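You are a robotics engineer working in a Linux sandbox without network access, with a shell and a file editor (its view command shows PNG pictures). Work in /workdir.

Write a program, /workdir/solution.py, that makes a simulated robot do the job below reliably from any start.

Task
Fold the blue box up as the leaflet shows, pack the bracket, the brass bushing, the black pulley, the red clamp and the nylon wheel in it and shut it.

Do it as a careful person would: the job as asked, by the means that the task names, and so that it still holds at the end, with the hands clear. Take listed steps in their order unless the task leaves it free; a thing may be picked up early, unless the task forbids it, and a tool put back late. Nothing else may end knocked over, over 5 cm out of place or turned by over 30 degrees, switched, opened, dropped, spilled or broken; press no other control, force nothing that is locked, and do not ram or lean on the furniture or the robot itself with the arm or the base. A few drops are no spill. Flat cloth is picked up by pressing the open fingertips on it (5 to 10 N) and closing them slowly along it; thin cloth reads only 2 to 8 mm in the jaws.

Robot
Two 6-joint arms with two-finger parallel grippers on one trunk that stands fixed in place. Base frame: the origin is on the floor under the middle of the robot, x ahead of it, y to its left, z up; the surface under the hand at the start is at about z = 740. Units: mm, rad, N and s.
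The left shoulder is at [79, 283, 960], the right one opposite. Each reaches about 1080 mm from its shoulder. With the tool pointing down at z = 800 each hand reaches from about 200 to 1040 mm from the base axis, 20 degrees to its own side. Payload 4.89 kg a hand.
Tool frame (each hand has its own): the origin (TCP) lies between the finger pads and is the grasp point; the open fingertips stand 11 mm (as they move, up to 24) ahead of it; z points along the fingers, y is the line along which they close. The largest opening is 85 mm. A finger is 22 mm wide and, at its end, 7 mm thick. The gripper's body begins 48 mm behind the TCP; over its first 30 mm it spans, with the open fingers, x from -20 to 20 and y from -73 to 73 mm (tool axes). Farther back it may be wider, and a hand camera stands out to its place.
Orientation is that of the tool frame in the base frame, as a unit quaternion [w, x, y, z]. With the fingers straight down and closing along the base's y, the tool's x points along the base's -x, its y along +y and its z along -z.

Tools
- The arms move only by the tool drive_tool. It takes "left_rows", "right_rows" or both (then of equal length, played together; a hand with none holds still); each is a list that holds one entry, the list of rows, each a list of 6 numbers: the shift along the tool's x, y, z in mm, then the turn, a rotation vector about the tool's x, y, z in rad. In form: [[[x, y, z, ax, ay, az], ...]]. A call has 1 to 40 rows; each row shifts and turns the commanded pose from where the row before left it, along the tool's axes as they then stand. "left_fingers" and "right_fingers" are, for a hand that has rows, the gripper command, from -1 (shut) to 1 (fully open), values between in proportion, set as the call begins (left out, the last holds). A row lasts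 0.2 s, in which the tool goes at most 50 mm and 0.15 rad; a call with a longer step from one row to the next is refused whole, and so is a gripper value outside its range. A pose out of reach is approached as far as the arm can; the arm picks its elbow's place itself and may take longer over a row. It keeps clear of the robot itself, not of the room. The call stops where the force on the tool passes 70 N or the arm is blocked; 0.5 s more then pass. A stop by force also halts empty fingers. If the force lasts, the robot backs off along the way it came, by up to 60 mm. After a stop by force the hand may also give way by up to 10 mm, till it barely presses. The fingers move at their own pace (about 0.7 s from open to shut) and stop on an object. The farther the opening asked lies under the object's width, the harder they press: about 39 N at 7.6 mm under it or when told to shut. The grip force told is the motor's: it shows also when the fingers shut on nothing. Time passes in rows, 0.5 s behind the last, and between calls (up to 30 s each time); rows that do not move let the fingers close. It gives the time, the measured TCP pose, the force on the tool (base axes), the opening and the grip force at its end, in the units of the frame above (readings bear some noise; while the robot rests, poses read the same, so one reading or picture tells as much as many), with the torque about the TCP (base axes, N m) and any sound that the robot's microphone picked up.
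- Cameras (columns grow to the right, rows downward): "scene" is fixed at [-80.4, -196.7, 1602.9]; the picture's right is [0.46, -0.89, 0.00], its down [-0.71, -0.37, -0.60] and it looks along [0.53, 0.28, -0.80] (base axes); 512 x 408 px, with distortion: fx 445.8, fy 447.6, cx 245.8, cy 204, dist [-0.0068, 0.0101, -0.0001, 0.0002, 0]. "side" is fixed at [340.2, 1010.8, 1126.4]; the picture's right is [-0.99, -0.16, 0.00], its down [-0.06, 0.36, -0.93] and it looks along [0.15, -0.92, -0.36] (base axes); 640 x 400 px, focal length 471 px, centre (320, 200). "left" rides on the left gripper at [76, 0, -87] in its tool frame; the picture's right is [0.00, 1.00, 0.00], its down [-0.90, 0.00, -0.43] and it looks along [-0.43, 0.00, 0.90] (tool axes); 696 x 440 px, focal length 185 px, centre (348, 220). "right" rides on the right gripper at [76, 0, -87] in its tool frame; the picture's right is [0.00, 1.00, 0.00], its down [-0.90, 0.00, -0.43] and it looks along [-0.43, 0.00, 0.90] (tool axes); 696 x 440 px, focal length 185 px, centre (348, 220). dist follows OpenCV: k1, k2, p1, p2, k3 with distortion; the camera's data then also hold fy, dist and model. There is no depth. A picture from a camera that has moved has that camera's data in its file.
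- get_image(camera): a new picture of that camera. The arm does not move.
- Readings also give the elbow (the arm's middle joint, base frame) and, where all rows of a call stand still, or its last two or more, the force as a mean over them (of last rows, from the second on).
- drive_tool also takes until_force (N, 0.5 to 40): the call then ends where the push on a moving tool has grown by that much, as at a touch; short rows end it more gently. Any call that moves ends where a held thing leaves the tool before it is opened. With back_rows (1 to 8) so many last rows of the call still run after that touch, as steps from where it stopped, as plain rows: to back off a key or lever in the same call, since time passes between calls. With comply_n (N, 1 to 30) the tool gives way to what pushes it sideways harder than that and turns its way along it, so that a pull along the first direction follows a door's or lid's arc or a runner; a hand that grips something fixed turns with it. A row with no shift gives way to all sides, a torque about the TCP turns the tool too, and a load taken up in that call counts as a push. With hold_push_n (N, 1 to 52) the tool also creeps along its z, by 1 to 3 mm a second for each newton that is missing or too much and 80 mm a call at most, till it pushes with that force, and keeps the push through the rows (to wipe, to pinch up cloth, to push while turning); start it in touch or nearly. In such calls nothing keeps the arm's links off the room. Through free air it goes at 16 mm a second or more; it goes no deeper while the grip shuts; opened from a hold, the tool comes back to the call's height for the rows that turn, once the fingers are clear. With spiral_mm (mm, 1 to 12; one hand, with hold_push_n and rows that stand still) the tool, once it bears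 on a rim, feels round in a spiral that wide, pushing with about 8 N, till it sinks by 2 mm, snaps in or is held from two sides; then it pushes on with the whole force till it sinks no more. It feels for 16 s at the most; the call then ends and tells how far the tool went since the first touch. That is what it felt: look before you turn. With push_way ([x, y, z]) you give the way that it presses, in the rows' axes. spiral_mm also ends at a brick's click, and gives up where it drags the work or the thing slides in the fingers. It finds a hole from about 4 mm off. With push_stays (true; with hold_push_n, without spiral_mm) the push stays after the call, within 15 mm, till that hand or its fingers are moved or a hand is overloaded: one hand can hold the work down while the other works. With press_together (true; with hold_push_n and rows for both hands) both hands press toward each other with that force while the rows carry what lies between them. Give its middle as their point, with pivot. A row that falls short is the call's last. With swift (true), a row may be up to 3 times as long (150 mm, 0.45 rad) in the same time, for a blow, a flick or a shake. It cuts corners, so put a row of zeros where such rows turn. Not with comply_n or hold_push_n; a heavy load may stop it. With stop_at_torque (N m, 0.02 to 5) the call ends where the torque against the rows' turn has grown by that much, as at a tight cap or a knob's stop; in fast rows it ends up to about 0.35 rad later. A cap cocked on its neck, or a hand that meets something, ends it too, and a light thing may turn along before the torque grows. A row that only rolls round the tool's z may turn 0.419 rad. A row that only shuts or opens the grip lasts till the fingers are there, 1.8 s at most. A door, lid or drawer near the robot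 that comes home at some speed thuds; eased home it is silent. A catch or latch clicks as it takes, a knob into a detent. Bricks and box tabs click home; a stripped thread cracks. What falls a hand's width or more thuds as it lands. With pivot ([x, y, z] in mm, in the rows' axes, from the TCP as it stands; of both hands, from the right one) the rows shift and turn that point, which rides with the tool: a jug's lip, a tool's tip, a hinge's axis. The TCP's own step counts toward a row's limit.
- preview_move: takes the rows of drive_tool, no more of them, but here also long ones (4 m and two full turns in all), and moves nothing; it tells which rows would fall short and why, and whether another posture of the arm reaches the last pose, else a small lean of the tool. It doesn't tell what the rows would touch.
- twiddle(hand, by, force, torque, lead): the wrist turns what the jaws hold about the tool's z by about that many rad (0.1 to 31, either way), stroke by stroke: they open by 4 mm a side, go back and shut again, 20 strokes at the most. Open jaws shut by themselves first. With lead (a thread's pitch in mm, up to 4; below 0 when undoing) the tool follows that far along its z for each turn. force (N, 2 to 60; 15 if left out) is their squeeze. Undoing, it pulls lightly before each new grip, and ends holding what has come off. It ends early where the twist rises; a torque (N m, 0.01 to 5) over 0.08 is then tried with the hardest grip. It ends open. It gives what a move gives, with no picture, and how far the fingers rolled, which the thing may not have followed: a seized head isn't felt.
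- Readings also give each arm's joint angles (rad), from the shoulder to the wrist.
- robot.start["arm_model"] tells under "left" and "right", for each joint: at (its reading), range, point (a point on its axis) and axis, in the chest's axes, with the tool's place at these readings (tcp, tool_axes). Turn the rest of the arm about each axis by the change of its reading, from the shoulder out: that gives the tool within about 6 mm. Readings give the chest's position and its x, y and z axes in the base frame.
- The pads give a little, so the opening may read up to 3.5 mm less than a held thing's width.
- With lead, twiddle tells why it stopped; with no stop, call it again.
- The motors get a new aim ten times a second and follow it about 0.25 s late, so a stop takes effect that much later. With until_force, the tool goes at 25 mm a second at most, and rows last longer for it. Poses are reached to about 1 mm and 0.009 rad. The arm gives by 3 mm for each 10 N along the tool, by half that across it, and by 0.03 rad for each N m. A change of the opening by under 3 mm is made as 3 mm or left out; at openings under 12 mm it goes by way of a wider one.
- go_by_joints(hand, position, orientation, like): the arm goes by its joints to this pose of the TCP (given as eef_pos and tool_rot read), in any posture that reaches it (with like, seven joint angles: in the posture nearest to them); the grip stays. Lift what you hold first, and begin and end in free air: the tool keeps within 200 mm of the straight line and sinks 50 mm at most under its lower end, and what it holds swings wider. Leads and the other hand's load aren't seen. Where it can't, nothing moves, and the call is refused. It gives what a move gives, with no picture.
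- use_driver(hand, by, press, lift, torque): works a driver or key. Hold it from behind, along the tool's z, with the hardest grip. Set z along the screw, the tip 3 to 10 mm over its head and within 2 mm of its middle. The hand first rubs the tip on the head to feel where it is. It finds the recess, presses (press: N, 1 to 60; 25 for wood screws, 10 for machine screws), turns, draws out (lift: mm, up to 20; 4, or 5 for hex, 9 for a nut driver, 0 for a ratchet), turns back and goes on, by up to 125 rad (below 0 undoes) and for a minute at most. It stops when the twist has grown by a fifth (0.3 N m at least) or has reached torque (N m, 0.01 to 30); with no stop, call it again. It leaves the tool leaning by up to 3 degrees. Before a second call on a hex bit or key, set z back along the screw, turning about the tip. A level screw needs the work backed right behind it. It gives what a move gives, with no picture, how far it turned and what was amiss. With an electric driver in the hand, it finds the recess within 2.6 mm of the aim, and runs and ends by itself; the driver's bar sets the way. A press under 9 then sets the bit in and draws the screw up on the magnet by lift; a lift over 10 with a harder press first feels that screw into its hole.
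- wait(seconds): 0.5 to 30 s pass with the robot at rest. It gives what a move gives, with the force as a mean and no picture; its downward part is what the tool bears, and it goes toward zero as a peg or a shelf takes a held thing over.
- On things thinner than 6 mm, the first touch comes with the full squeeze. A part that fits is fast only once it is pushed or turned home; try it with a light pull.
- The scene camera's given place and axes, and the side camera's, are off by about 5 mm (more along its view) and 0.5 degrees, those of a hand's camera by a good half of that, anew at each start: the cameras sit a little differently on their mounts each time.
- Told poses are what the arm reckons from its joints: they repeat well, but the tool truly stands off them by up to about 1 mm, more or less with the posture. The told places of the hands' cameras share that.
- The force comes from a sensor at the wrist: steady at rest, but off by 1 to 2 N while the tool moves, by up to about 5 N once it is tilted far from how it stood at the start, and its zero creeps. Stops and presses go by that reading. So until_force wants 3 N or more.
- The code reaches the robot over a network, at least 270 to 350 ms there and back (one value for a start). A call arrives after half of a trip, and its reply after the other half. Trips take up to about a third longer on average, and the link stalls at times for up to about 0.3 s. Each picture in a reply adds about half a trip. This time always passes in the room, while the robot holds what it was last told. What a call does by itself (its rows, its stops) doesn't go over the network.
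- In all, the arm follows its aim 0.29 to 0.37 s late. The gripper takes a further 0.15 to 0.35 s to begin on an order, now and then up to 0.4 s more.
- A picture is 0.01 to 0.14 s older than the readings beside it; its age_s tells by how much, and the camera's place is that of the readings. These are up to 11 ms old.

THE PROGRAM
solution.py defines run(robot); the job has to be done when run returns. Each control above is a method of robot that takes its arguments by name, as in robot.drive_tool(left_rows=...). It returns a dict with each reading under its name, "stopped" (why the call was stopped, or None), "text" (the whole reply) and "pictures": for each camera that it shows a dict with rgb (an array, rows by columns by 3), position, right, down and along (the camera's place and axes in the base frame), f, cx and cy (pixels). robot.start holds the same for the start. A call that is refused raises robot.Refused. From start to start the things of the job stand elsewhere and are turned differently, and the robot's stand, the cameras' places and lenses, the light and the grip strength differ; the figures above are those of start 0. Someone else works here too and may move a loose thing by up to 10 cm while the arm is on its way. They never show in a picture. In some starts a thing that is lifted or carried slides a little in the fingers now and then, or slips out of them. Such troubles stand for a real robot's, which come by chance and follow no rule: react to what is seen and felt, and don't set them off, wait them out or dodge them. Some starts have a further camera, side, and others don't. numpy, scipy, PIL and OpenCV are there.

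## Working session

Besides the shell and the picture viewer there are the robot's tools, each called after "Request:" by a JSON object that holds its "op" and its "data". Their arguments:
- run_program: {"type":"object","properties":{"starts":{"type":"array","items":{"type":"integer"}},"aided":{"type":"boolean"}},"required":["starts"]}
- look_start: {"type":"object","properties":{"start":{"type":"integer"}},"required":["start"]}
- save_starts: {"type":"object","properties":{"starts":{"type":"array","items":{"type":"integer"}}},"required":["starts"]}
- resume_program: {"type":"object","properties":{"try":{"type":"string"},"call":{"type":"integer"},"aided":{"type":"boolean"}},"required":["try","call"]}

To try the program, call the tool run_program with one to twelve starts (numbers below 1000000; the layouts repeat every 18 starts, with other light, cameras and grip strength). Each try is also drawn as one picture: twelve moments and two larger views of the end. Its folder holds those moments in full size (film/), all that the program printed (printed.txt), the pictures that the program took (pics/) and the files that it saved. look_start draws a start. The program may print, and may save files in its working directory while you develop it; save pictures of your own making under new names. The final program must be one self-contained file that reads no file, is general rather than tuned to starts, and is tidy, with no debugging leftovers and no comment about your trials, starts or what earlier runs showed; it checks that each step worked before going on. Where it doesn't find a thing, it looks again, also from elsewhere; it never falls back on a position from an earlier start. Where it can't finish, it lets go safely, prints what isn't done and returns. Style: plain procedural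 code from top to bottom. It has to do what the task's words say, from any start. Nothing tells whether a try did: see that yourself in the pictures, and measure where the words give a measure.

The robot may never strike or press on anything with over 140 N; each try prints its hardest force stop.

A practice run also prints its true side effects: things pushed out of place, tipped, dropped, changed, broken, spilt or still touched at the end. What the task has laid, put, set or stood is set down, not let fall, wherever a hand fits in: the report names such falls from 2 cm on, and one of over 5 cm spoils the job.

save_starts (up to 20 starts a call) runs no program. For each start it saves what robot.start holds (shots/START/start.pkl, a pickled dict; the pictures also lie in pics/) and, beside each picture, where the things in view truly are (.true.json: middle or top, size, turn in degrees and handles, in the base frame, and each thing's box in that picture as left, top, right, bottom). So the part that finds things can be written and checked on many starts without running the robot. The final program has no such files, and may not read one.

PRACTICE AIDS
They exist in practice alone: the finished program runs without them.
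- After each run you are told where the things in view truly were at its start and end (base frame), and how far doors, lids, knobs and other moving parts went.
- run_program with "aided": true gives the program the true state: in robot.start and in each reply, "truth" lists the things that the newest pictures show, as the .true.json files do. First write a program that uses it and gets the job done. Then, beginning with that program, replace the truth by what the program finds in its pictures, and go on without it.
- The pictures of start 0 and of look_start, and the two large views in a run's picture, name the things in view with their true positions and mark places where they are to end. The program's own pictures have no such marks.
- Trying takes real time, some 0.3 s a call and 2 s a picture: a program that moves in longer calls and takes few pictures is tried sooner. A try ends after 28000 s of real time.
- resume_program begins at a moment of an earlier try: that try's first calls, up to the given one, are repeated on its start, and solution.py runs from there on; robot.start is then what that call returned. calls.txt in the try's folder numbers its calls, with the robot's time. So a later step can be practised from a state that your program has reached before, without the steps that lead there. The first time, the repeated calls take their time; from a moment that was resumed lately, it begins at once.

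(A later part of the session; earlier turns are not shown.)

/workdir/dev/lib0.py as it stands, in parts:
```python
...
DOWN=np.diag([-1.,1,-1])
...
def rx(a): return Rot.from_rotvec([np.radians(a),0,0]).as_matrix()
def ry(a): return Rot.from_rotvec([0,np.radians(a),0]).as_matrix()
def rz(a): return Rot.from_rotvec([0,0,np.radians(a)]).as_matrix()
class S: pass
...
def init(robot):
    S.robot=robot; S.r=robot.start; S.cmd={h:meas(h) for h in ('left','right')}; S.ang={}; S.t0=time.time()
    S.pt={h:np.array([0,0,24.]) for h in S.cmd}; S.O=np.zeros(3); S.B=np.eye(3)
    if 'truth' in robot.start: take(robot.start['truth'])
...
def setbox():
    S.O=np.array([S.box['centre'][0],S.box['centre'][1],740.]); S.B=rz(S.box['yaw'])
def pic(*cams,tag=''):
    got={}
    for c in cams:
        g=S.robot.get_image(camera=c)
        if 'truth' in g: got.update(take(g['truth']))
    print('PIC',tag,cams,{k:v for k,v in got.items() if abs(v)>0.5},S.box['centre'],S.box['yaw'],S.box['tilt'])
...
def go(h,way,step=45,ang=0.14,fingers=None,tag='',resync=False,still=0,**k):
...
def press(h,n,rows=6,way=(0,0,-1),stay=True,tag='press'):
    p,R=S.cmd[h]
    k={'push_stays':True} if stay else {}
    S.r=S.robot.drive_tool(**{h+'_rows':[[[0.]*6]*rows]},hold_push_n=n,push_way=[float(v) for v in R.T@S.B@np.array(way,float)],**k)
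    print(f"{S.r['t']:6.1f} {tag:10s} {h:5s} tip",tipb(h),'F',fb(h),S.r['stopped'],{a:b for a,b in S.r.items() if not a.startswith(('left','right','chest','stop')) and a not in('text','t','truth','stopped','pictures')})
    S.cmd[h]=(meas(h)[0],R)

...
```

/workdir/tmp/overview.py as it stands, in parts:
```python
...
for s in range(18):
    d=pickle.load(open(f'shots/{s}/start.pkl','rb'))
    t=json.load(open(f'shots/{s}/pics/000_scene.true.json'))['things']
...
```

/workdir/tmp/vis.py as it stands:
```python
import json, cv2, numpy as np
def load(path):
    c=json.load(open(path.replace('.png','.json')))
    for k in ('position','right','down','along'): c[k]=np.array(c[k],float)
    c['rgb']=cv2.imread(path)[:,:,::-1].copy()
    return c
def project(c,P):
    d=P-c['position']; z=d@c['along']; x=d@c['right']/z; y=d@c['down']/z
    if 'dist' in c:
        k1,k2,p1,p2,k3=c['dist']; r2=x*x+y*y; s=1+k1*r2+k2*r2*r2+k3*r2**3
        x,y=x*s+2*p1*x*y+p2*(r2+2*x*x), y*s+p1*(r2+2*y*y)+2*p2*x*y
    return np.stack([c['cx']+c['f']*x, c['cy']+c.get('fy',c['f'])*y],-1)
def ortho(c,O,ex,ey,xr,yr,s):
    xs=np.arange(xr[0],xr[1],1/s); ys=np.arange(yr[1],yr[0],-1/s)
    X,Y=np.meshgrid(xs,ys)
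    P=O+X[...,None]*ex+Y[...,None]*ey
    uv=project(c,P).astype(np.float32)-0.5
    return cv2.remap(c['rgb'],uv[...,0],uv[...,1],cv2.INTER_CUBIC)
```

Request:
{"op": "run_program", "data": {"starts": [1], "aided": true}}

```text
start 1: the program ran to its end; ended at 21 s after 8 calls; force stops 0; side effects: parts box is still touched; picture: runs/007_start1/film.png
truly, at the start (base frame, mm): blue box middle [433.0, 171.0, 741.0], turned 1.0 degrees; bracket middle [318.0, -206.0, 749.0], turned 0.0 degrees; blue box inside top [433.0, 172.0, 743.0], turned 1.0 degrees; brass bushing middle [360.0, -72.0, 750.0], turned 18.0 degrees; black pulley middle [378.0, -138.0, 749.0], turned 129.0 degrees; red clamp middle [445.0, -87.0, 749.0], turned -112.0 degrees; nylon wheel middle [485.0, -194.0, 750.0], turned 177.0 degrees; box leaflet middle [723.0, 253.0, 873.0], turned -78.0 degrees; blue box right side middle [549.0, 173.0, 741.0], turned to 0.0 degrees (shut 90.0, open 0.0); blue box right front ear middle [551.0, 60.0, 741.0], turned to -0.0 degrees (shut 90.0, open 0.0); blue box front wall middle [435.0, 59.0, 741.0], turned to -0.0 degrees (shut 90.0, open 0.0); blue box right back ear middle [547.0, 283.0, 741.0], turned to 0.0 degrees (shut 90.0, open 0.0); blue box wall top middle [435.0, 32.0, 741.0], turned to -0.0 degrees (shut 90.0, open 0.0); blue box inner wall middle [436.0, 4.0, 741.0], turned to 0.0 degrees (shut 90.0, open 0.0); green work shirt middle [535.0, -544.0, 781.0], its own corners (two of the hem, then the upper outer ends) [[399.0, -500.0, 742.0], [535.0, -526.0, 741.0], [449.0, -620.0, 743.0], [465.0, -465.0, 741.0]], the middle of its top edge [674.0, -553.0, 749.0], 13% lying open; blue box back wall middle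 [431.0, 282.0, 741.0], turned to -0.0 degrees (shut 90.0, open 0.0)
truly, at the end (base frame, mm): blue box middle [434.0, 171.0, 741.0], turned 1.0 degrees; bracket middle [318.0, -206.0, 749.0], turned 0.0 degrees; blue box inside top [434.0, 173.0, 743.0], turned 1.0 degrees; brass bushing middle [360.0, -72.0, 750.0], turned 18.0 degrees; black pulley middle [378.0, -138.0, 749.0], turned 129.0 degrees; red clamp middle [445.0, -87.0, 749.0], turned -112.0 degrees; nylon wheel middle [485.0, -194.0, 750.0], turned 177.0 degrees; blue box left side middle [318.0, 170.0, 742.0], turned to 0.3 degrees (shut 90.0, open 0.0); blue box front wall middle [436.0, 60.0, 741.0], turned to 0.0 degrees (shut 90.0, open 0.0); blue box right side middle [551.0, 173.0, 741.0], turned to 0.0 degrees (shut 90.0, open 0.0); blue box wall top middle [436.0, 32.0, 742.0], turned to -0.0 degrees (shut 90.0, open 0.0); blue box right front ear middle [552.0, 60.0, 742.0], turned to 0.0 degrees (shut 90.0, open 0.0); blue box left back ear middle [317.0, 281.0, 742.0], turned to 0.0 degrees (shut 90.0, open 0.0); blue box inner wall middle [436.0, 5.0, 742.0], turned to -0.0 degrees (shut 90.0, open 0.0); blue box back wall middle [433.0, 283.0, 741.0], turned to 0.0 degrees (shut 90.0, open 0.0); blue box left front ear middle [320.0, 57.0, 742.0], turned to 0.0 degrees (shut 90.0, open 0.0)
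truly, parts that move: blue box right side turns from 90 (shut) to 0 (open) degrees: 0 at the start, 0 to 0 on the way, 0 at the end; blue box right front ear turns from 90 (shut) to 0 (open) degrees: -0 at the start, -0 to -0 on the way, 0 at the end; blue box front wall turns from 90 (shut) to 0 (open) degrees: -0 at the start, -0 to -0 on the way, 0 at the end; blue box right back ear turns from 90 (shut) to 0 (open) degrees: 0 at the start, 0 to 0 on the way, 0 at the end; blue box wall top turns from 90 (shut) to 0 (open) degrees: -0 at the start, -0 to -0 on the way, -0 at the end; blue box inner wall turns from 90 (shut) to 0 (open) degrees: 0 at the start, 0 to 0 on the way, -0 at the end; blue box back wall turns from 90 (shut) to 0 (open) degrees: -0 at the start, -0 to -0 on the way, 0 at the end; blue box left side turns from 90 (shut) to 0 (open) degrees: 0 at the start, 0 to 0.3 on the way, 0.3 at the end
{'name': 'blue box', 'centre': [433.0, 171.0, 741.0], 'size': [183.0, 173.0, 3.0], 'yaw': 1.0, 'tilt': 0, 'foot_top_z': [740.0, 743.0]}
   4.0            right tip [ 40.2 -39.8  20.5] err [0.2 0.2 0.5] rot [-0.   0.   0.2] F [-1.2 -1.1 -0.7] w 0.0  
   5.3            right tip [ 40.6 -39.8  10.2] err [0.6 0.2 0.2] rot [-0.   0.   0.2] F [-1.4 -1.2 -0.9] w 0.0  
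   9.2            left  tip [-145.4   19.3    8. ] err [-0.4 -0.7 -0.1] rot [-0.1  0.  -0.1] F [ 0.3 -0.1 -0.3] w 85.2  
  11.4 press      right tip [ 40.6 -39.6   7.9] F [-6.6 -3.2 24. ] None {}
  14.4            left  tip [-142.4   19.5    0.2] err [-0.4 -0.4 -0.2] rot [-0.1  0.  -0.1] F [ 0.1  0.7 -0.2] w 85.2  
  16.5            left  tip [-138.6   20.     0.1] err [-2.4 -0.1 -0.7] rot [-0.6 -0.1  0.1] F [-6.   1.3 -0.4] w 85.2  
  19.9            left  tip [-131.4   19.1   25.5] err [-0.  -0.8  0.6] rot [-0.1  0.  -0.1] F [ 0.6  0.7 -0.4] w 85.2  
right [-4.4 -2.9 23.4]
PIC  ('right',) {} [434.0, 171.0, 741.0] 1.0 0
```

```bash
cd /workdir; cat $(ls -d runs/* | tail -1)/printed.txt | cut -c1-250 | head -14
```

```text
{'name': 'blue box', 'centre': [433.0, 171.0, 741.0], 'size': [183.0, 173.0, 3.0], 'yaw': 1.0, 'tilt': 0, 'foot_top_z': [740.0, 743.0]}
   4.0            right tip [ 40.2 -39.8  20.5] err [0.2 0.2 0.5] rot [-0.   0.   0.2] F [-1.2 -1.1 -0.7] w 0.0  
   5.3            right tip [ 40.6 -39.8  10.2] err [0.6 0.2 0.2] rot [-0.   0.   0.2] F [-1.4 -1.2 -0.9] w 0.0  
   9.2            left  tip [-145.4   19.3    8. ] err [-0.4 -0.7 -0.1] rot [-0.1  0.  -0.1] F [ 0.3 -0.1 -0.3] w 85.2  
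  11.4 press      right tip [ 40.6 -39.6   7.9] F [-6.6 -3.2 24. ] None {}
  14.4            left  tip [-142.4   19.5    0.2] err [-0.4 -0.4 -0.2] rot [-0.1  0.  -0.1] F [ 0.1  0.7 -0.2] w 85.2  
  16.5            left  tip [-138.6   20.     0.1] err [-2.4 -0.1 -0.7] rot [-0.6 -0.1  0.1] F [-6.   1.3 -0.4] w 85.2  
  19.9            left  tip [-131.4   19.1   25.5] err [-0.  -0.8  0.6] rot [-0.1  0.  -0.1] F [ 0.6  0.7 -0.4] w 85.2  
right [-4.4 -2.9 23.4]
PIC  ('right',) {} [434.0, 171.0, 741.0] 1.0 0
```

```bash
cd /workdir; cat > dev/e6.py <<'E'
def run(robot):
    init(robot); setbox(); print(S.box)
    RH=rx(30)@rz(90)@DOWN
    go('right',[([40,-60,150],RH),([40,-40,20],RH)],fingers=-1)
    go('right',[([40,-40,10],RH)],step=5)
    for name,RL,pt,f,inter in (('pad3',ry(-5)@rz(90)@DOWN,[0,42.6,11],1,3),('pad7',ry(-5)@rz(90)@DOWN,[0,42.6,11],1,7),('side',DOWN,[-11,0,24],-1,4),('corner',rz(45)@ry(0)@DOWN,[-11,-5.5,24],-1,4)):
        print('=====',name)
        S.pt['left']=np.array(pt,float)
        go('left',[([-150,20,60],RL)],fingers=f,still=2)
        go('left',[([-145,20,8],RL)])
        press('right',25)
        z0=0.3
        go('left',[([-145,20,z0+1],RL),([-142,20,z0],RL)],step=1.5,still=2)
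        go('left',[([-140.3+inter,20,z0],RL)],step=1.5,still=2)
        def arc(a,r):
            A=np.radians(a); return [-91.5-r*np.cos(A),20,z0+49*np.sin(A)]
        for a in (2,4,6,8,10,13,16,20,25,30):
            go('left',[(arc(a,48.8-inter),RL)],tag=f'a{a}')
            pic('left')
            if a>4 and S.ang['left side']<a/3: break
        if S.ang['left side']>20: break
E
cat dev/lib0.py dev/e6.py > solution.py
```

```text
(no output)
```

Request:
{"op": "run_program", "data": {"starts": [1], "aided": true}}

```text
start 1: the program ran to its end; ended at 74 s after 48 calls; force stops 0; side effects: parts box is still touched; picture: runs/008_start1/film.png
truly, at the start (base frame, mm): blue box middle [433.0, 171.0, 741.0], turned 1.0 degrees; bracket middle [318.0, -206.0, 749.0], turned 0.0 degrees; blue box inside top [433.0, 172.0, 743.0], turned 1.0 degrees; brass bushing middle [360.0, -72.0, 750.0], turned 18.0 degrees; black pulley middle [378.0, -138.0, 749.0], turned 129.0 degrees; red clamp middle [445.0, -87.0, 749.0], turned -112.0 degrees; nylon wheel middle [485.0, -194.0, 750.0], turned 177.0 degrees; box leaflet middle [723.0, 253.0, 873.0], turned -78.0 degrees; blue box right side middle [549.0, 173.0, 741.0], turned to 0.0 degrees (shut 90.0, open 0.0); blue box right front ear middle [551.0, 60.0, 741.0], turned to -0.0 degrees (shut 90.0, open 0.0); blue box front wall middle [435.0, 59.0, 741.0], turned to -0.0 degrees (shut 90.0, open 0.0); blue box right back ear middle [547.0, 283.0, 741.0], turned to 0.0 degrees (shut 90.0, open 0.0); blue box wall top middle [435.0, 32.0, 741.0], turned to -0.0 degrees (shut 90.0, open 0.0); blue box inner wall middle [436.0, 4.0, 741.0], turned to 0.0 degrees (shut 90.0, open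 0.0); green work shirt middle [535.0, -544.0, 781.0], its own corners (two of the hem, then the upper outer ends) [[399.0, -500.0, 742.0], [535.0, -526.0, 741.0], [449.0, -620.0, 743.0], [465.0, -465.0, 741.0]], the middle of its top edge [674.0, -553.0, 749.0], 13% lying open; blue box back wall middle [431.0, 282.0, 741.0], turned to -0.0 degrees (shut 90.0, open 0.0)
truly, at the end (base frame, mm): blue box middle [435.0, 171.0, 741.0], turned 1.0 degrees; bracket middle [318.0, -206.0, 749.0], turned 0.0 degrees; blue box inside top [435.0, 173.0, 743.0], turned 1.0 degrees; brass bushing middle [360.0, -72.0, 750.0], turned 18.0 degrees; black pulley middle [378.0, -138.0, 749.0], turned 129.0 degrees; red clamp middle [445.0, -87.0, 749.0], turned -112.0 degrees; nylon wheel middle [485.0, -194.0, 750.0], turned 177.0 degrees; blue box left side middle [319.0, 170.0, 741.0], turned to 0.0 degrees (shut 90.0, open 0.0); blue box front wall middle [436.0, 60.0, 742.0], turned to 0.0 degrees (shut 90.0, open 0.0); blue box right side middle [551.0, 173.0, 741.0], turned to 0.0 degrees (shut 90.0, open 0.0); blue box wall top middle [436.0, 32.0, 742.0], turned to -0.0 degrees (shut 90.0, open 0.0); blue box right front ear middle [552.0, 60.0, 742.0], turned to 0.0 degrees (shut 90.0, open 0.0); blue box left back ear middle [318.0, 281.0, 742.0], turned to 0.1 degrees (shut 90.0, open 0.0); blue box inner wall middle [437.0, 5.0, 742.0], turned to -0.0 degrees (shut 90.0, open 0.0); blue box left front ear middle [320.0, 58.0, 742.0], turned to 0.0 degrees (shut 90.0, open 0.0); blue box back wall middle [434.0, 283.0, 741.0], turned to 0.0 degrees (shut 90.0, open 0.0)
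truly, parts that move: blue box right side turns from 90 (shut) to 0 (open) degrees: 0 at the start, 0 to 0 on the way, 0 at the end; blue box right front ear turns from 90 (shut) to 0 (open) degrees: -0 at the start, -0 to -0 on the way, 0 at the end; blue box front wall turns from 90 (shut) to 0 (open) degrees: -0 at the start, -0 to -0 on the way, 0 at the end; blue box right back ear turns from 90 (shut) to 0 (open) degrees: 0 at the start, 0 to 0 on the way, 0 at the end; blue box wall top turns from 90 (shut) to 0 (open) degrees: -0 at the start, -0 to -0 on the way, -0 at the end; blue box inner wall turns from 90 (shut) to 0 (open) degrees: 0 at the start, 0 to 0 on the way, -0 at the end; blue box back wall turns from 90 (shut) to 0 (open) degrees: -0 at the start, -0 to -0 on the way, 0 at the end; blue box left side turns from 90 (shut) to 0 (open) degrees: 0 at the start, 0 to 5.5 on the way, 0 at the end

  37.9 a6         left  tip [-133.7   19.7    5.7] err [-0.7 -0.3  0.3] rot [ 0.   0.  -0.1] F [ 0.4  0.2 -0.5] w 85.2  
PIC  ('left',) {} [434.0, 171.0, 741.0] 1.0 0
===== side
  42.1            left  tip [-150.4   20.2   60.8] err [-0.4  0.1  0.8] rot [-0.2 -0.   0.1] F [ 0.6  0.3 -0.5] w 0.0  
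  43.4            left  tip [-145.4   19.6    8.8] err [-0.5 -0.5  0.8] rot [-0.1 -0.1  0.1] F [ 0.3 -0.1  0. ] w 0.0  
  45.6 press      right tip [ 41.1 -39.8   7.9] F [-5.6 -1.7 25.7] None {}
  48.5            left  tip [-142.5   19.6    0.9] err [-0.6 -0.4  0.6] rot [ 0.  -0.1  0.1] F [-0.1  0.5 -0.4] w 0.0  
  50.7            left  tip [-139.6   19.7    1.2] err [-3.2 -0.3  1. ] rot [-0.   0.3  0.1] F [-7.4  1.   0.5] w 0.0  
  51.9 a2         left  tip [-138.9   20.2    1.9] err [-2.5  0.1 -0. ] rot [-0.1  0.3  0.1] F [-7.   0.6 -1.2] w 0.0  
PIC  ('left',) {'left side': 0.9} [434.0, 171.0, 741.0] 1.0 0
  53.6 a4         left  tip [-138.7   20.2    3.7] err [-2.4  0.2  0.1] rot [-0.1  0.3  0.1] F [-7.2  0.6 -1.7] w 0.0  
PIC  ('left',) {'left side': 3.0} [435.0, 171.0, 741.0] 1.0 0
  55.2 a6         left  tip [-138.3   20.1    5.5] err [-2.1  0.   0.2] rot [-0.1  0.3 -0. ] F [-6.2  1.6 -1.5] w 0.0  
PIC  ('left',) {'left side': 4.5} [435.0, 171.0, 741.0] 1.0 0
  56.9 a8         left  tip [-137.8   20.1    7.1] err [-1.8 -0.   0.1] rot [-0.1  0.3 -0. ] F [-6.5  0.7 -1.5] w 0.0  
PIC  ('left',) {} [435.0, 171.0, 741.0] 1.0 0
===== corner
  59.9            left  tip [-150.1   19.6   61.3] err [-0.1 -0.4  1.3] rot [ 0.1  0.  -0.1] F [ 0.4  0.4 -0.8] w 0.0  
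  61.3            left  tip [-146.2   19.7    8.9] err [-1.2 -0.3  0.9] rot [-0.   0.1  0.1] F [ 0.6  0.4 -0.5] w 0.0  
  63.5 press      right tip [ 41.8 -39.6   7.8] F [-3.1 -3.3 25.1] None {}
  66.5            left  tip [-142.3   20.     1.8] err [-0.4  0.1  1.5] rot [0.1 0.  0.1] F [-0.3  0.7 -0.5] w 0.0  
  68.6            left  tip [-136.9   19.5    2.7] err [-0.6 -0.4  2.4] rot [ 0.1  0.  -0. ] F [-1.4  0.7  2.3] w 0.0  
  69.8 a2         left  tip [-137.1   19.3    3.1] err [-0.8 -0.6  1.1] rot [0.1 0.  0.1] F [ 0.3  0.5 -0.6] w 0.0  
PIC  ('left',) {} [435.0, 171.0, 741.0] 1.0 0
  71.4 a4         left  tip [-137.1   19.6    4.9] err [-0.9 -0.3  1.2] rot [0.1 0.  0.1] F [ 0.   0.7 -0.8] w 0.0  
PIC  ('left',) {} [435.0, 171.0, 741.0] 1.0 0
  73.3 a6         left  tip [-136.1   19.3    6.4] err [-0.  -0.6  1. ] rot [0.1 0.  0.1] F [ 0.5  0.9 -1.1] w 0.0  
PIC  ('left',) {} [435.0, 171.0, 741.0] 1.0 0
```

```bash
cd /workdir; cat $(ls -d runs/* | tail -1)/printed.txt | cut -c1-250 | head -64
```

```text
{'name': 'blue box', 'centre': [433.0, 171.0, 741.0], 'size': [183.0, 173.0, 3.0], 'yaw': 1.0, 'tilt': 0, 'foot_top_z': [740.0, 743.0]}
   4.0            right tip [ 40.2 -39.8  20.5] err [0.2 0.2 0.5] rot [-0.   0.   0.2] F [-1.2 -1.1 -0.7] w 0.0  
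   5.3            right tip [ 40.6 -39.8  10.2] err [0.6 0.2 0.2] rot [-0.   0.   0.2] F [-1.4 -1.2 -0.9] w 0.0  
===== pad3
   9.0            left  tip [-149.9   19.4   60.6] err [ 0.1 -0.5  0.5] rot [-0.1  0.  -0.1] F [ 0.5  0.7 -0.1] w 85.2  
  10.4            left  tip [-144.7   19.6    8.2] err [ 0.3 -0.4  0.1] rot [-0.1  0.  -0.1] F [-0.1  0.3  0.1] w 85.2  
  12.5 press      right tip [ 40.6 -39.8   7.8] F [-6.9 -3.6 24.2] None {}
  15.5            left  tip [-142.7   19.5    0.9] err [-0.7 -0.4  0.5] rot [-0.1  0.  -0.1] F [ 0.   0.4 -0.5] w 85.2  
  17.6            left  tip [-138.4   19.7    2.4] err [-1.1 -0.3  1.8] rot [-0.4 -0.  -0.1] F [-2.6  1.1  3.6] w 85.2  
  18.8 a2         left  tip [-137.6   19.5    2.9] err [-0.3 -0.4  0.7] rot [-0.2 -0.  -0.1] F [-0.5  0.3  0.9] w 85.2  
PIC  ('left',) {} [433.0, 171.0, 741.0] 1.0 0
  20.4 a4         left  tip [-137.7   19.6    4. ] err [-0.5 -0.4  0.2] rot [-0.1 -0.  -0.1] F [ 0.3  0.3 -0.4] w 85.2  
PIC  ('left',) {} [433.0, 171.0, 741.0] 1.0 0
  22.1 a6         left  tip [-136.6   19.6    5.9] err [ 0.4 -0.3  0.5] rot [ 0.   0.  -0.1] F [ 0.   0.5 -0.8] w 85.2  
PIC  ('left',) {} [433.0, 171.0, 741.0] 1.0 0
===== pad7
  24.3            left  tip [-150.6   20.    60.3] err [-0.6  0.   0.3] rot [ 0.   0.  -0.1] F [ 0.2 -0.  -0.8] w 85.2  
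  25.7            left  tip [-145.1   19.4    8.8] err [-0.1 -0.6  0.7] rot [-0.1 -0.  -0.1] F [ 0.6  0.1 -0.1] w 85.2  
  27.8 press      right tip [ 40.9 -39.8   7.9] F [-5.7 -1.6 25.6] None {}
  30.8            left  tip [-142.5   19.4    0.9] err [-0.5 -0.5  0.5] rot [-0.1 -0.  -0.1] F [ 0.2 -0.2 -0.3] w 85.2  
  33.3            left  tip [-134.6   19.2    2.6] err [-1.2 -0.8  2. ] rot [-0.4 -0.  -0.1] F [-2.5  0.4  4.2] w 85.2  
  34.5 a2         left  tip [-133.2   19.2    2.9] err [ 0.1 -0.8  0.8] rot [-0.1 -0.  -0.1] F [0.4 0.3 1. ] w 85.2  
PIC  ('left',) {} [434.0, 171.0, 741.0] 1.0 0
  36.2 a4         left  tip [-133.4   19.8    4.2] err [-0.2 -0.2  0.5] rot [ 0.   0.  -0.1] F [0.3 0.9 0.1] w 85.2  
PIC  ('left',) {} [434.0, 171.0, 741.0] 1.0 0
  37.9 a6         left  tip [-133.7   19.7    5.7] err [-0.7 -0.3  0.3] rot [ 0.   0.  -0.1] F [ 0.4  0.2 -0.5] w 85.2  
PIC  ('left',) {} [434.0, 171.0, 741.0] 1.0 0
===== side
  42.1            left  tip [-150.4   20.2   60.8] err [-0.4  0.1  0.8] rot [-0.2 -0.   0.1] F [ 0.6  0.3 -0.5] w 0.0  
  43.4            left  tip [-145.4   19.6    8.8] err [-0.5 -0.5  0.8] rot [-0.1 -0.1  0.1] F [ 0.3 -0.1  0. ] w 0.0  
  45.6 press      right tip [ 41.1 -39.8   7.9] F [-5.6 -1.7 25.7] None {}
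  48.5            left  tip [-142.5   19.6    0.9] err [-0.6 -0.4  0.6] rot [ 0.  -0.1  0.1] F [-0.1  0.5 -0.4] w 0.0  
  50.7            left  tip [-139.6   19.7    1.2] err [-3.2 -0.3  1. ] rot [-0.   0.3  0.1] F [-7.4  1.   0.5] w 0.0  
  51.9 a2         left  tip [-138.9   20.2    1.9] err [-2.5  0.1 -0. ] rot [-0.1  0.3  0.1] F [-7.   0.6 -1.2] w 0.0  
PIC  ('left',) {'left side': 0.9} [434.0, 171.0, 741.0] 1.0 0
  53.6 a4         left  tip [-138.7   20.2    3.7] err [-2.4  0.2  0.1] rot [-0.1  0.3  0.1] F [-7.2  0.6 -1.7] w 0.0  
PIC  ('left',) {'left side': 3.0} [435.0, 171.0, 741.0] 1.0 0
  55.2 a6         left  tip [-138.3   20.1    5.5] err [-2.1  0.   0.2] rot [-0.1  0.3 -0. ] F [-6.2  1.6 -1.5] w 0.0  
PIC  ('left',) {'left side': 4.5} [435.0, 171.0, 741.0] 1.0 0
  56.9 a8         left  tip [-137.8   20.1    7.1] err [-1.8 -0.   0.1] rot [-0.1  0.3 -0. ] F [-6.5  0.7 -1.5] w 0.0  
PIC  ('left',) {} [435.0, 171.0, 741.0] 1.0 0
===== corner
  59.9            left  tip [-150.1   19.6   61.3] err [-0.1 -0.4  1.3] rot [ 0.1  0.  -0.1] F [ 0.4  0.4 -0.8] w 0.0  
  61.3            left  tip [-146.2   19.7    8.9] err [-1.2 -0.3  0.9] rot [-0.   0.1  0.1] F [ 0.6  0.4 -0.5] w 0.0  
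  63.5 press      right tip [ 41.8 -39.6   7.8] F [-3.1 -3.3 25.1] None {}
  66.5            left  tip [-142.3   20.     1.8] err [-0.4  0.1  1.5] rot [0.1 0.  0.1] F [-0.3  0.7 -0.5] w 0.0  
  68.6            left  tip [-136.9   19.5    2.7] err [-0.6 -0.4  2.4] rot [ 0.1  0.  -0. ] F [-1.4  0.7  2.3] w 0.0  
  69.8 a2         left  tip [-137.1   19.3    3.1] err [-0.8 -0.6  1.1] rot [0.1 0.  0.1] F [ 0.3  0.5 -0.6] w 0.0  
PIC  ('left',) {} [435.0, 171.0, 741.0] 1.0 0
  71.4 a4         left  tip [-137.1   19.6    4.9] err [-0.9 -0.3  1.2] rot [0.1 0.  0.1] F [ 0.   0.7 -0.8] w 0.0  
PIC  ('left',) {} [435.0, 171.0, 741.0] 1.0 0
  73.3 a6         left  tip [-136.1   19.3    6.4] err [-0.  -0.6  1. ] rot [0.1 0.  0.1] F [ 0.5  0.9 -1.1] w 0.0  
PIC  ('left',) {} [435.0, 171.0, 741.0] 1.0 0
```

```bash
cd /workdir; cat > dev/e7.py <<'E'
def run(robot):
    init(robot); setbox(); print(S.box)
    RH=rx(30)@rz(90)@DOWN
    go('right',[([20,-60,150],RH),([20,-40,20],RH)],fingers=-1)
    go('right',[([20,-40,10],RH)],step=5)
    for name,RL,pt,f,inter in (('sideopen',DOWN,[-11,0,11],1,3),('side',DOWN,[-11,0,24],-1,3)):
        print('=====',name)
        S.pt['left']=np.array(pt,float)
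        go('left',[([-150,30,60],RL)],fingers=f,still=2)
        go('left',[([-145,30,6],RL)])
        press('right',25)
        z0=-0.3
        go('left',[([-145,30,z0+2],RL),([-143,30,z0],RL)],step=1,still=2)
        go('left',[([-140.3+inter,30,z0],RL)],step=1.5,still=2)
        def arc(a,r):
            A=np.radians(a); return [-91.5-r*np.cos(A),30,z0+49*np.sin(A)]
        go('left',[(arc(a,48.8-inter),RL) for a in np.arange(3,37,3)],still=0)
        pic('left')
        if S.ang['left side']>20: break
    else: return
    go('left',[([-150,30,25],RL)],step=5)
    pic('right')
    for a in (60,90):
        go('left',[([-145,30,4],RL)],step=8)
        A=np.radians(a)
        go('left',[([-135,30,10],RL),([-93-49*np.cos(A),30,min(30,40*np.sin(A))],RL)],step=4,still=2)
        pic('right')
        go('left',[([-150,30,25],RL)],step=10)
        pic('right')
    robot.wait(seconds=20)
    pic('right')
    for x in (-85,-75,-65):
        go('left',[([x,30,30],RL)],step=5,still=2)
        pic('right')
        go('left',[([-135,30,30],RL)],step=10)
        pic('right')
    print(time.time()-S.t0)
E
cat dev/lib0.py dev/e7.py > solution.py
```

```text
(no output)
```

Request:
{"op": "run_program", "data": {"starts": [1], "aided": true}}

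```text
start 1: the program ran to its end; ended at 35 s after 16 calls; force stops 0; side effects: parts box is still touched; picture: runs/009_start1/film.png
truly, at the start (base frame, mm): blue box middle [433.0, 171.0, 741.0], turned 1.0 degrees; bracket middle [318.0, -206.0, 749.0], turned 0.0 degrees; blue box inside top [433.0, 172.0, 743.0], turned 1.0 degrees; brass bushing middle [360.0, -72.0, 750.0], turned 18.0 degrees; black pulley middle [378.0, -138.0, 749.0], turned 129.0 degrees; red clamp middle [445.0, -87.0, 749.0], turned -112.0 degrees; nylon wheel middle [485.0, -194.0, 750.0], turned 177.0 degrees; box leaflet middle [723.0, 253.0, 873.0], turned -78.0 degrees; blue box right side middle [549.0, 173.0, 741.0], turned to 0.0 degrees (shut 90.0, open 0.0); blue box right front ear middle [551.0, 60.0, 741.0], turned to -0.0 degrees (shut 90.0, open 0.0); blue box front wall middle [435.0, 59.0, 741.0], turned to -0.0 degrees (shut 90.0, open 0.0); blue box right back ear middle [547.0, 283.0, 741.0], turned to 0.0 degrees (shut 90.0, open 0.0); blue box wall top middle [435.0, 32.0, 741.0], turned to -0.0 degrees (shut 90.0, open 0.0); blue box inner wall middle [436.0, 4.0, 741.0], turned to 0.0 degrees (shut 90.0, open 0.0); green work shirt middle [535.0, -544.0, 781.0], its own corners (two of the hem, then the upper outer ends) [[399.0, -500.0, 742.0], [535.0, -526.0, 741.0], [449.0, -620.0, 743.0], [465.0, -465.0, 741.0]], the middle of its top edge [674.0, -553.0, 749.0], 13% lying open; blue box back wall middle [431.0, 282.0, 741.0], turned to -0.0 degrees (shut 90.0, open 0.0)
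truly, at the end (base frame, mm): blue box middle [434.0, 171.0, 741.0], turned 1.0 degrees; bracket middle [318.0, -206.0, 749.0], turned 0.0 degrees; blue box inside top [434.0, 173.0, 743.0], turned 1.0 degrees; brass bushing middle [360.0, -72.0, 750.0], turned 18.0 degrees; black pulley middle [378.0, -138.0, 749.0], turned 129.0 degrees; red clamp middle [445.0, -87.0, 749.0], turned -112.0 degrees; nylon wheel middle [485.0, -194.0, 750.0], turned 177.0 degrees; blue box left side middle [318.0, 170.0, 742.0], turned to 0.3 degrees (shut 90.0, open 0.0); blue box front wall middle [436.0, 60.0, 741.0], turned to 0.0 degrees (shut 90.0, open 0.0); blue box wall top middle [436.0, 32.0, 742.0], turned to -0.0 degrees (shut 90.0, open 0.0); blue box left back ear middle [317.0, 281.0, 742.0], turned to 0.0 degrees (shut 90.0, open 0.0); blue box right side middle [551.0, 173.0, 741.0], turned to 0.0 degrees (shut 90.0, open 0.0); blue box right front ear middle [552.0, 60.0, 742.0], turned to 0.0 degrees (shut 90.0, open 0.0); blue box inner wall middle [436.0, 5.0, 742.0], turned to -0.0 degrees (shut 90.0, open 0.0); blue box left front ear middle [320.0, 58.0, 742.0], turned to 0.0 degrees (shut 90.0, open 0.0); blue box back wall middle [433.0, 283.0, 741.0], turned to 0.0 degrees (shut 90.0, open 0.0)
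truly, parts that move: blue box right side turns from 90 (shut) to 0 (open) degrees: 0 at the start, 0 to 0 on the way, 0 at the end; blue box right front ear turns from 90 (shut) to 0 (open) degrees: -0 at the start, -0 to -0 on the way, 0 at the end; blue box front wall turns from 90 (shut) to 0 (open) degrees: -0 at the start, -0 to -0 on the way, 0 at the end; blue box right back ear turns from 90 (shut) to 0 (open) degrees: 0 at the start, 0 to 0 on the way, 0 at the end; blue box wall top turns from 90 (shut) to 0 (open) degrees: -0 at the start, -0 to -0 on the way, -0 at the end; blue box inner wall turns from 90 (shut) to 0 (open) degrees: 0 at the start, 0 to 0 on the way, -0 at the end; blue box back wall turns from 90 (shut) to 0 (open) degrees: -0 at the start, -0 to -0 on the way, 0 at the end; blue box left side turns from 90 (shut) to 0 (open) degrees: 0 at the start, 0 to 0.3 on the way, 0.3 at the end
{'name': 'blue box', 'centre': [433.0, 171.0, 741.0], 'size': [183.0, 173.0, 3.0], 'yaw': 1.0, 'tilt': 0, 'foot_top_z': [740.0, 743.0]}
   3.9            right tip [ 20.  -39.8  20.2] err [-0.1  0.2  0.2] rot [0.1 0.  0.1] F [-1.4 -1.2 -0.7] w 0.0  
   5.2            right tip [ 20.5 -40.   10.3] err [0.5 0.  0.3] rot [-0.   0.   0.2] F [-1.3 -0.9 -0.9] w 0.0  
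===== sideopen
   8.4            left  tip [-150.3   29.8   60.1] err [-0.3 -0.2  0.1] rot [ 0.1  0.  -0. ] F [ 0.   0.4 -0.5] w 85.2  
   9.7            left  tip [-145.2   30.3    6. ] err [-0.2  0.3  0. ] rot [-0.   0.1 -0. ] F [ 0.7  0.3 -0.5] w 85.2  
  11.9 press      right tip [ 20.6 -39.7   7.8] F [-6.  -4.1 24.7] None {}
  14.8            left  tip [-143.5   29.7   -0.2] err [-0.5 -0.3  0.1] rot [ 0.1  0.  -0. ] F [ 0.3  0.2 -0.1] w 85.2  
  16.9            left  tip [-139.7   30.4   -0.2] err [-2.4  0.4  0.1] rot [-0.   0.2  0.1] F [-6.   0.6  0.1] w 85.2  
  20.3            left  tip [-129.2   30.2   28.2] err [-0.6  0.3 -0.3] rot [ 0.1  0.  -0. ] F [-0.1  0.1 -0.6] w 85.2  
PIC  ('left',) {} [434.0, 171.0, 741.0] 1.0 0
===== side
  22.5            left  tip [-151.    29.7   60. ] err [-1.  -0.4  0. ] rot [ 0.  -0.1 -0.1] F [ 0.3  0.2 -0.5] w 0.0  
  23.9            left  tip [-145.    30.     5.6] err [-0.  -0.1 -0.4] rot [-0.1 -0.1 -0. ] F [ 0.   0.2 -0.6] w 0.0  
  26.0 press      right tip [ 21.7 -39.5   7.8] F [-2.5 -3.7 23.9] None {}
  29.0            left  tip [-143.2   30.    -0.2] err [-0.2 -0.   0.1] rot [ 0.  -0.1 -0. ] F [ 0.6 -0.   1.8] w 0.0  
  31.1            left  tip [-138.9   30.1   -0.2] err [-1.6  0.   0.1] rot [-0.1  0.1 -0. ] F [-5.9  0.5  4.9] w 0.0  
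  34.5            left  tip [-128.6   29.8   28. ] err [-0.  -0.3 -0.5] rot [-0.1 -0.1 -0.1] F [-0.3  0.5 -0.9] w 0.0  
PIC  ('left',) {} [434.0, 171.0, 741.0] 1.0 0
```

```bash
cd /workdir; cat $(ls -d runs/* | tail -1)/printed.txt | cut -c1-250 | head -24
```

```text
{'name': 'blue box', 'centre': [433.0, 171.0, 741.0], 'size': [183.0, 173.0, 3.0], 'yaw': 1.0, 'tilt': 0, 'foot_top_z': [740.0, 743.0]}
   3.9            right tip [ 20.  -39.8  20.2] err [-0.1  0.2  0.2] rot [0.1 0.  0.1] F [-1.4 -1.2 -0.7] w 0.0  
   5.2            right tip [ 20.5 -40.   10.3] err [0.5 0.  0.3] rot [-0.   0.   0.2] F [-1.3 -0.9 -0.9] w 0.0  
===== sideopen
   8.4            left  tip [-150.3   29.8   60.1] err [-0.3 -0.2  0.1] rot [ 0.1  0.  -0. ] F [ 0.   0.4 -0.5] w 85.2  
   9.7            left  tip [-145.2   30.3    6. ] err [-0.2  0.3  0. ] rot [-0.   0.1 -0. ] F [ 0.7  0.3 -0.5] w 85.2  
  11.9 press      right tip [ 20.6 -39.7   7.8] F [-6.  -4.1 24.7] None {}
  14.8            left  tip [-143.5   29.7   -0.2] err [-0.5 -0.3  0.1] rot [ 0.1  0.  -0. ] F [ 0.3  0.2 -0.1] w 85.2  
  16.9            left  tip [-139.7   30.4   -0.2] err [-2.4  0.4  0.1] rot [-0.   0.2  0.1] F [-6.   0.6  0.1] w 85.2  
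  20.3            left  tip [-129.2   30.2   28.2] err [-0.6  0.3 -0.3] rot [ 0.1  0.  -0. ] F [-0.1  0.1 -0.6] w 85.2  
PIC  ('left',) {} [434.0, 171.0, 741.0] 1.0 0
===== side
  22.5            left  tip [-151.    29.7   60. ] err [-1.  -0.4  0. ] rot [ 0.  -0.1 -0.1] F [ 0.3  0.2 -0.5] w 0.0  
  23.9            left  tip [-145.    30.     5.6] err [-0.  -0.1 -0.4] rot [-0.1 -0.1 -0. ] F [ 0.   0.2 -0.6] w 0.0  
  26.0 press      right tip [ 21.7 -39.5   7.8] F [-2.5 -3.7 23.9] None {}
  29.0            left  tip [-143.2   30.    -0.2] err [-0.2 -0.   0.1] rot [ 0.  -0.1 -0. ] F [ 0.6 -0.   1.8] w 0.0  
  31.1            left  tip [-138.9   30.1   -0.2] err [-1.6  0.   0.1] rot [-0.1  0.1 -0. ] F [-5.9  0.5  4.9] w 0.0  
  34.5            left  tip [-128.6   29.8   28. ] err [-0.  -0.3 -0.5] rot [-0.1 -0.1 -0.1] F [-0.3  0.5 -0.9] w 0.0  
PIC  ('left',) {} [434.0, 171.0, 741.0] 1.0 0
```

```bash
cd /workdir; cat > tmp/maps.py <<'E'
import sys; sys.path.insert(0,'tmp')
from vis import *
import pickle
ims=[]
for s in range(18):
    d=pickle.load(open(f'shots/{s}/start.pkl','rb'))
    c=d['pictures']['scene']
    sc=0.4
    im=ortho(c,np.array([0,0,740.]),np.array([0,-1.,0]),np.array([1.,0,0]),(-700,550),(0,1100),sc)[:,:,::-1].copy()
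    for v in range(0,1100,100): cv2.line(im,(0,int((1100-v)*sc)),(8,int((1100-v)*sc)),(0,0,255)); cv2.putText(im,str(v),(10,int((1100-v)*sc)+4),0,0.35,(0,255,255))
    for v in range(-700,550,100): cv2.line(im,(int((v+700)*sc),0),(int((v+700)*sc),8),(0,0,255)); cv2.putText(im,str(-v),(int((v+700)*sc)-10,18),0,0.35,(0,255,255))
    for y in (420,-420): cv2.circle(im,(int((700-y)*sc),int((1100-60)*sc)),int(75*sc),(0,255,0))
    cv2.putText(im,str(s),(450,50),0,1,(0,255,0),2)
    ims.append(im)
for k in range(2):
    cv2.imwrite(f'tmp/map{k}.png',np.vstack([np.hstack(ims[k*9+r*3:k*9+r*3+3]) for r in range(3)]))
E
python3 tmp/maps.py
```

```text
(no output)
```

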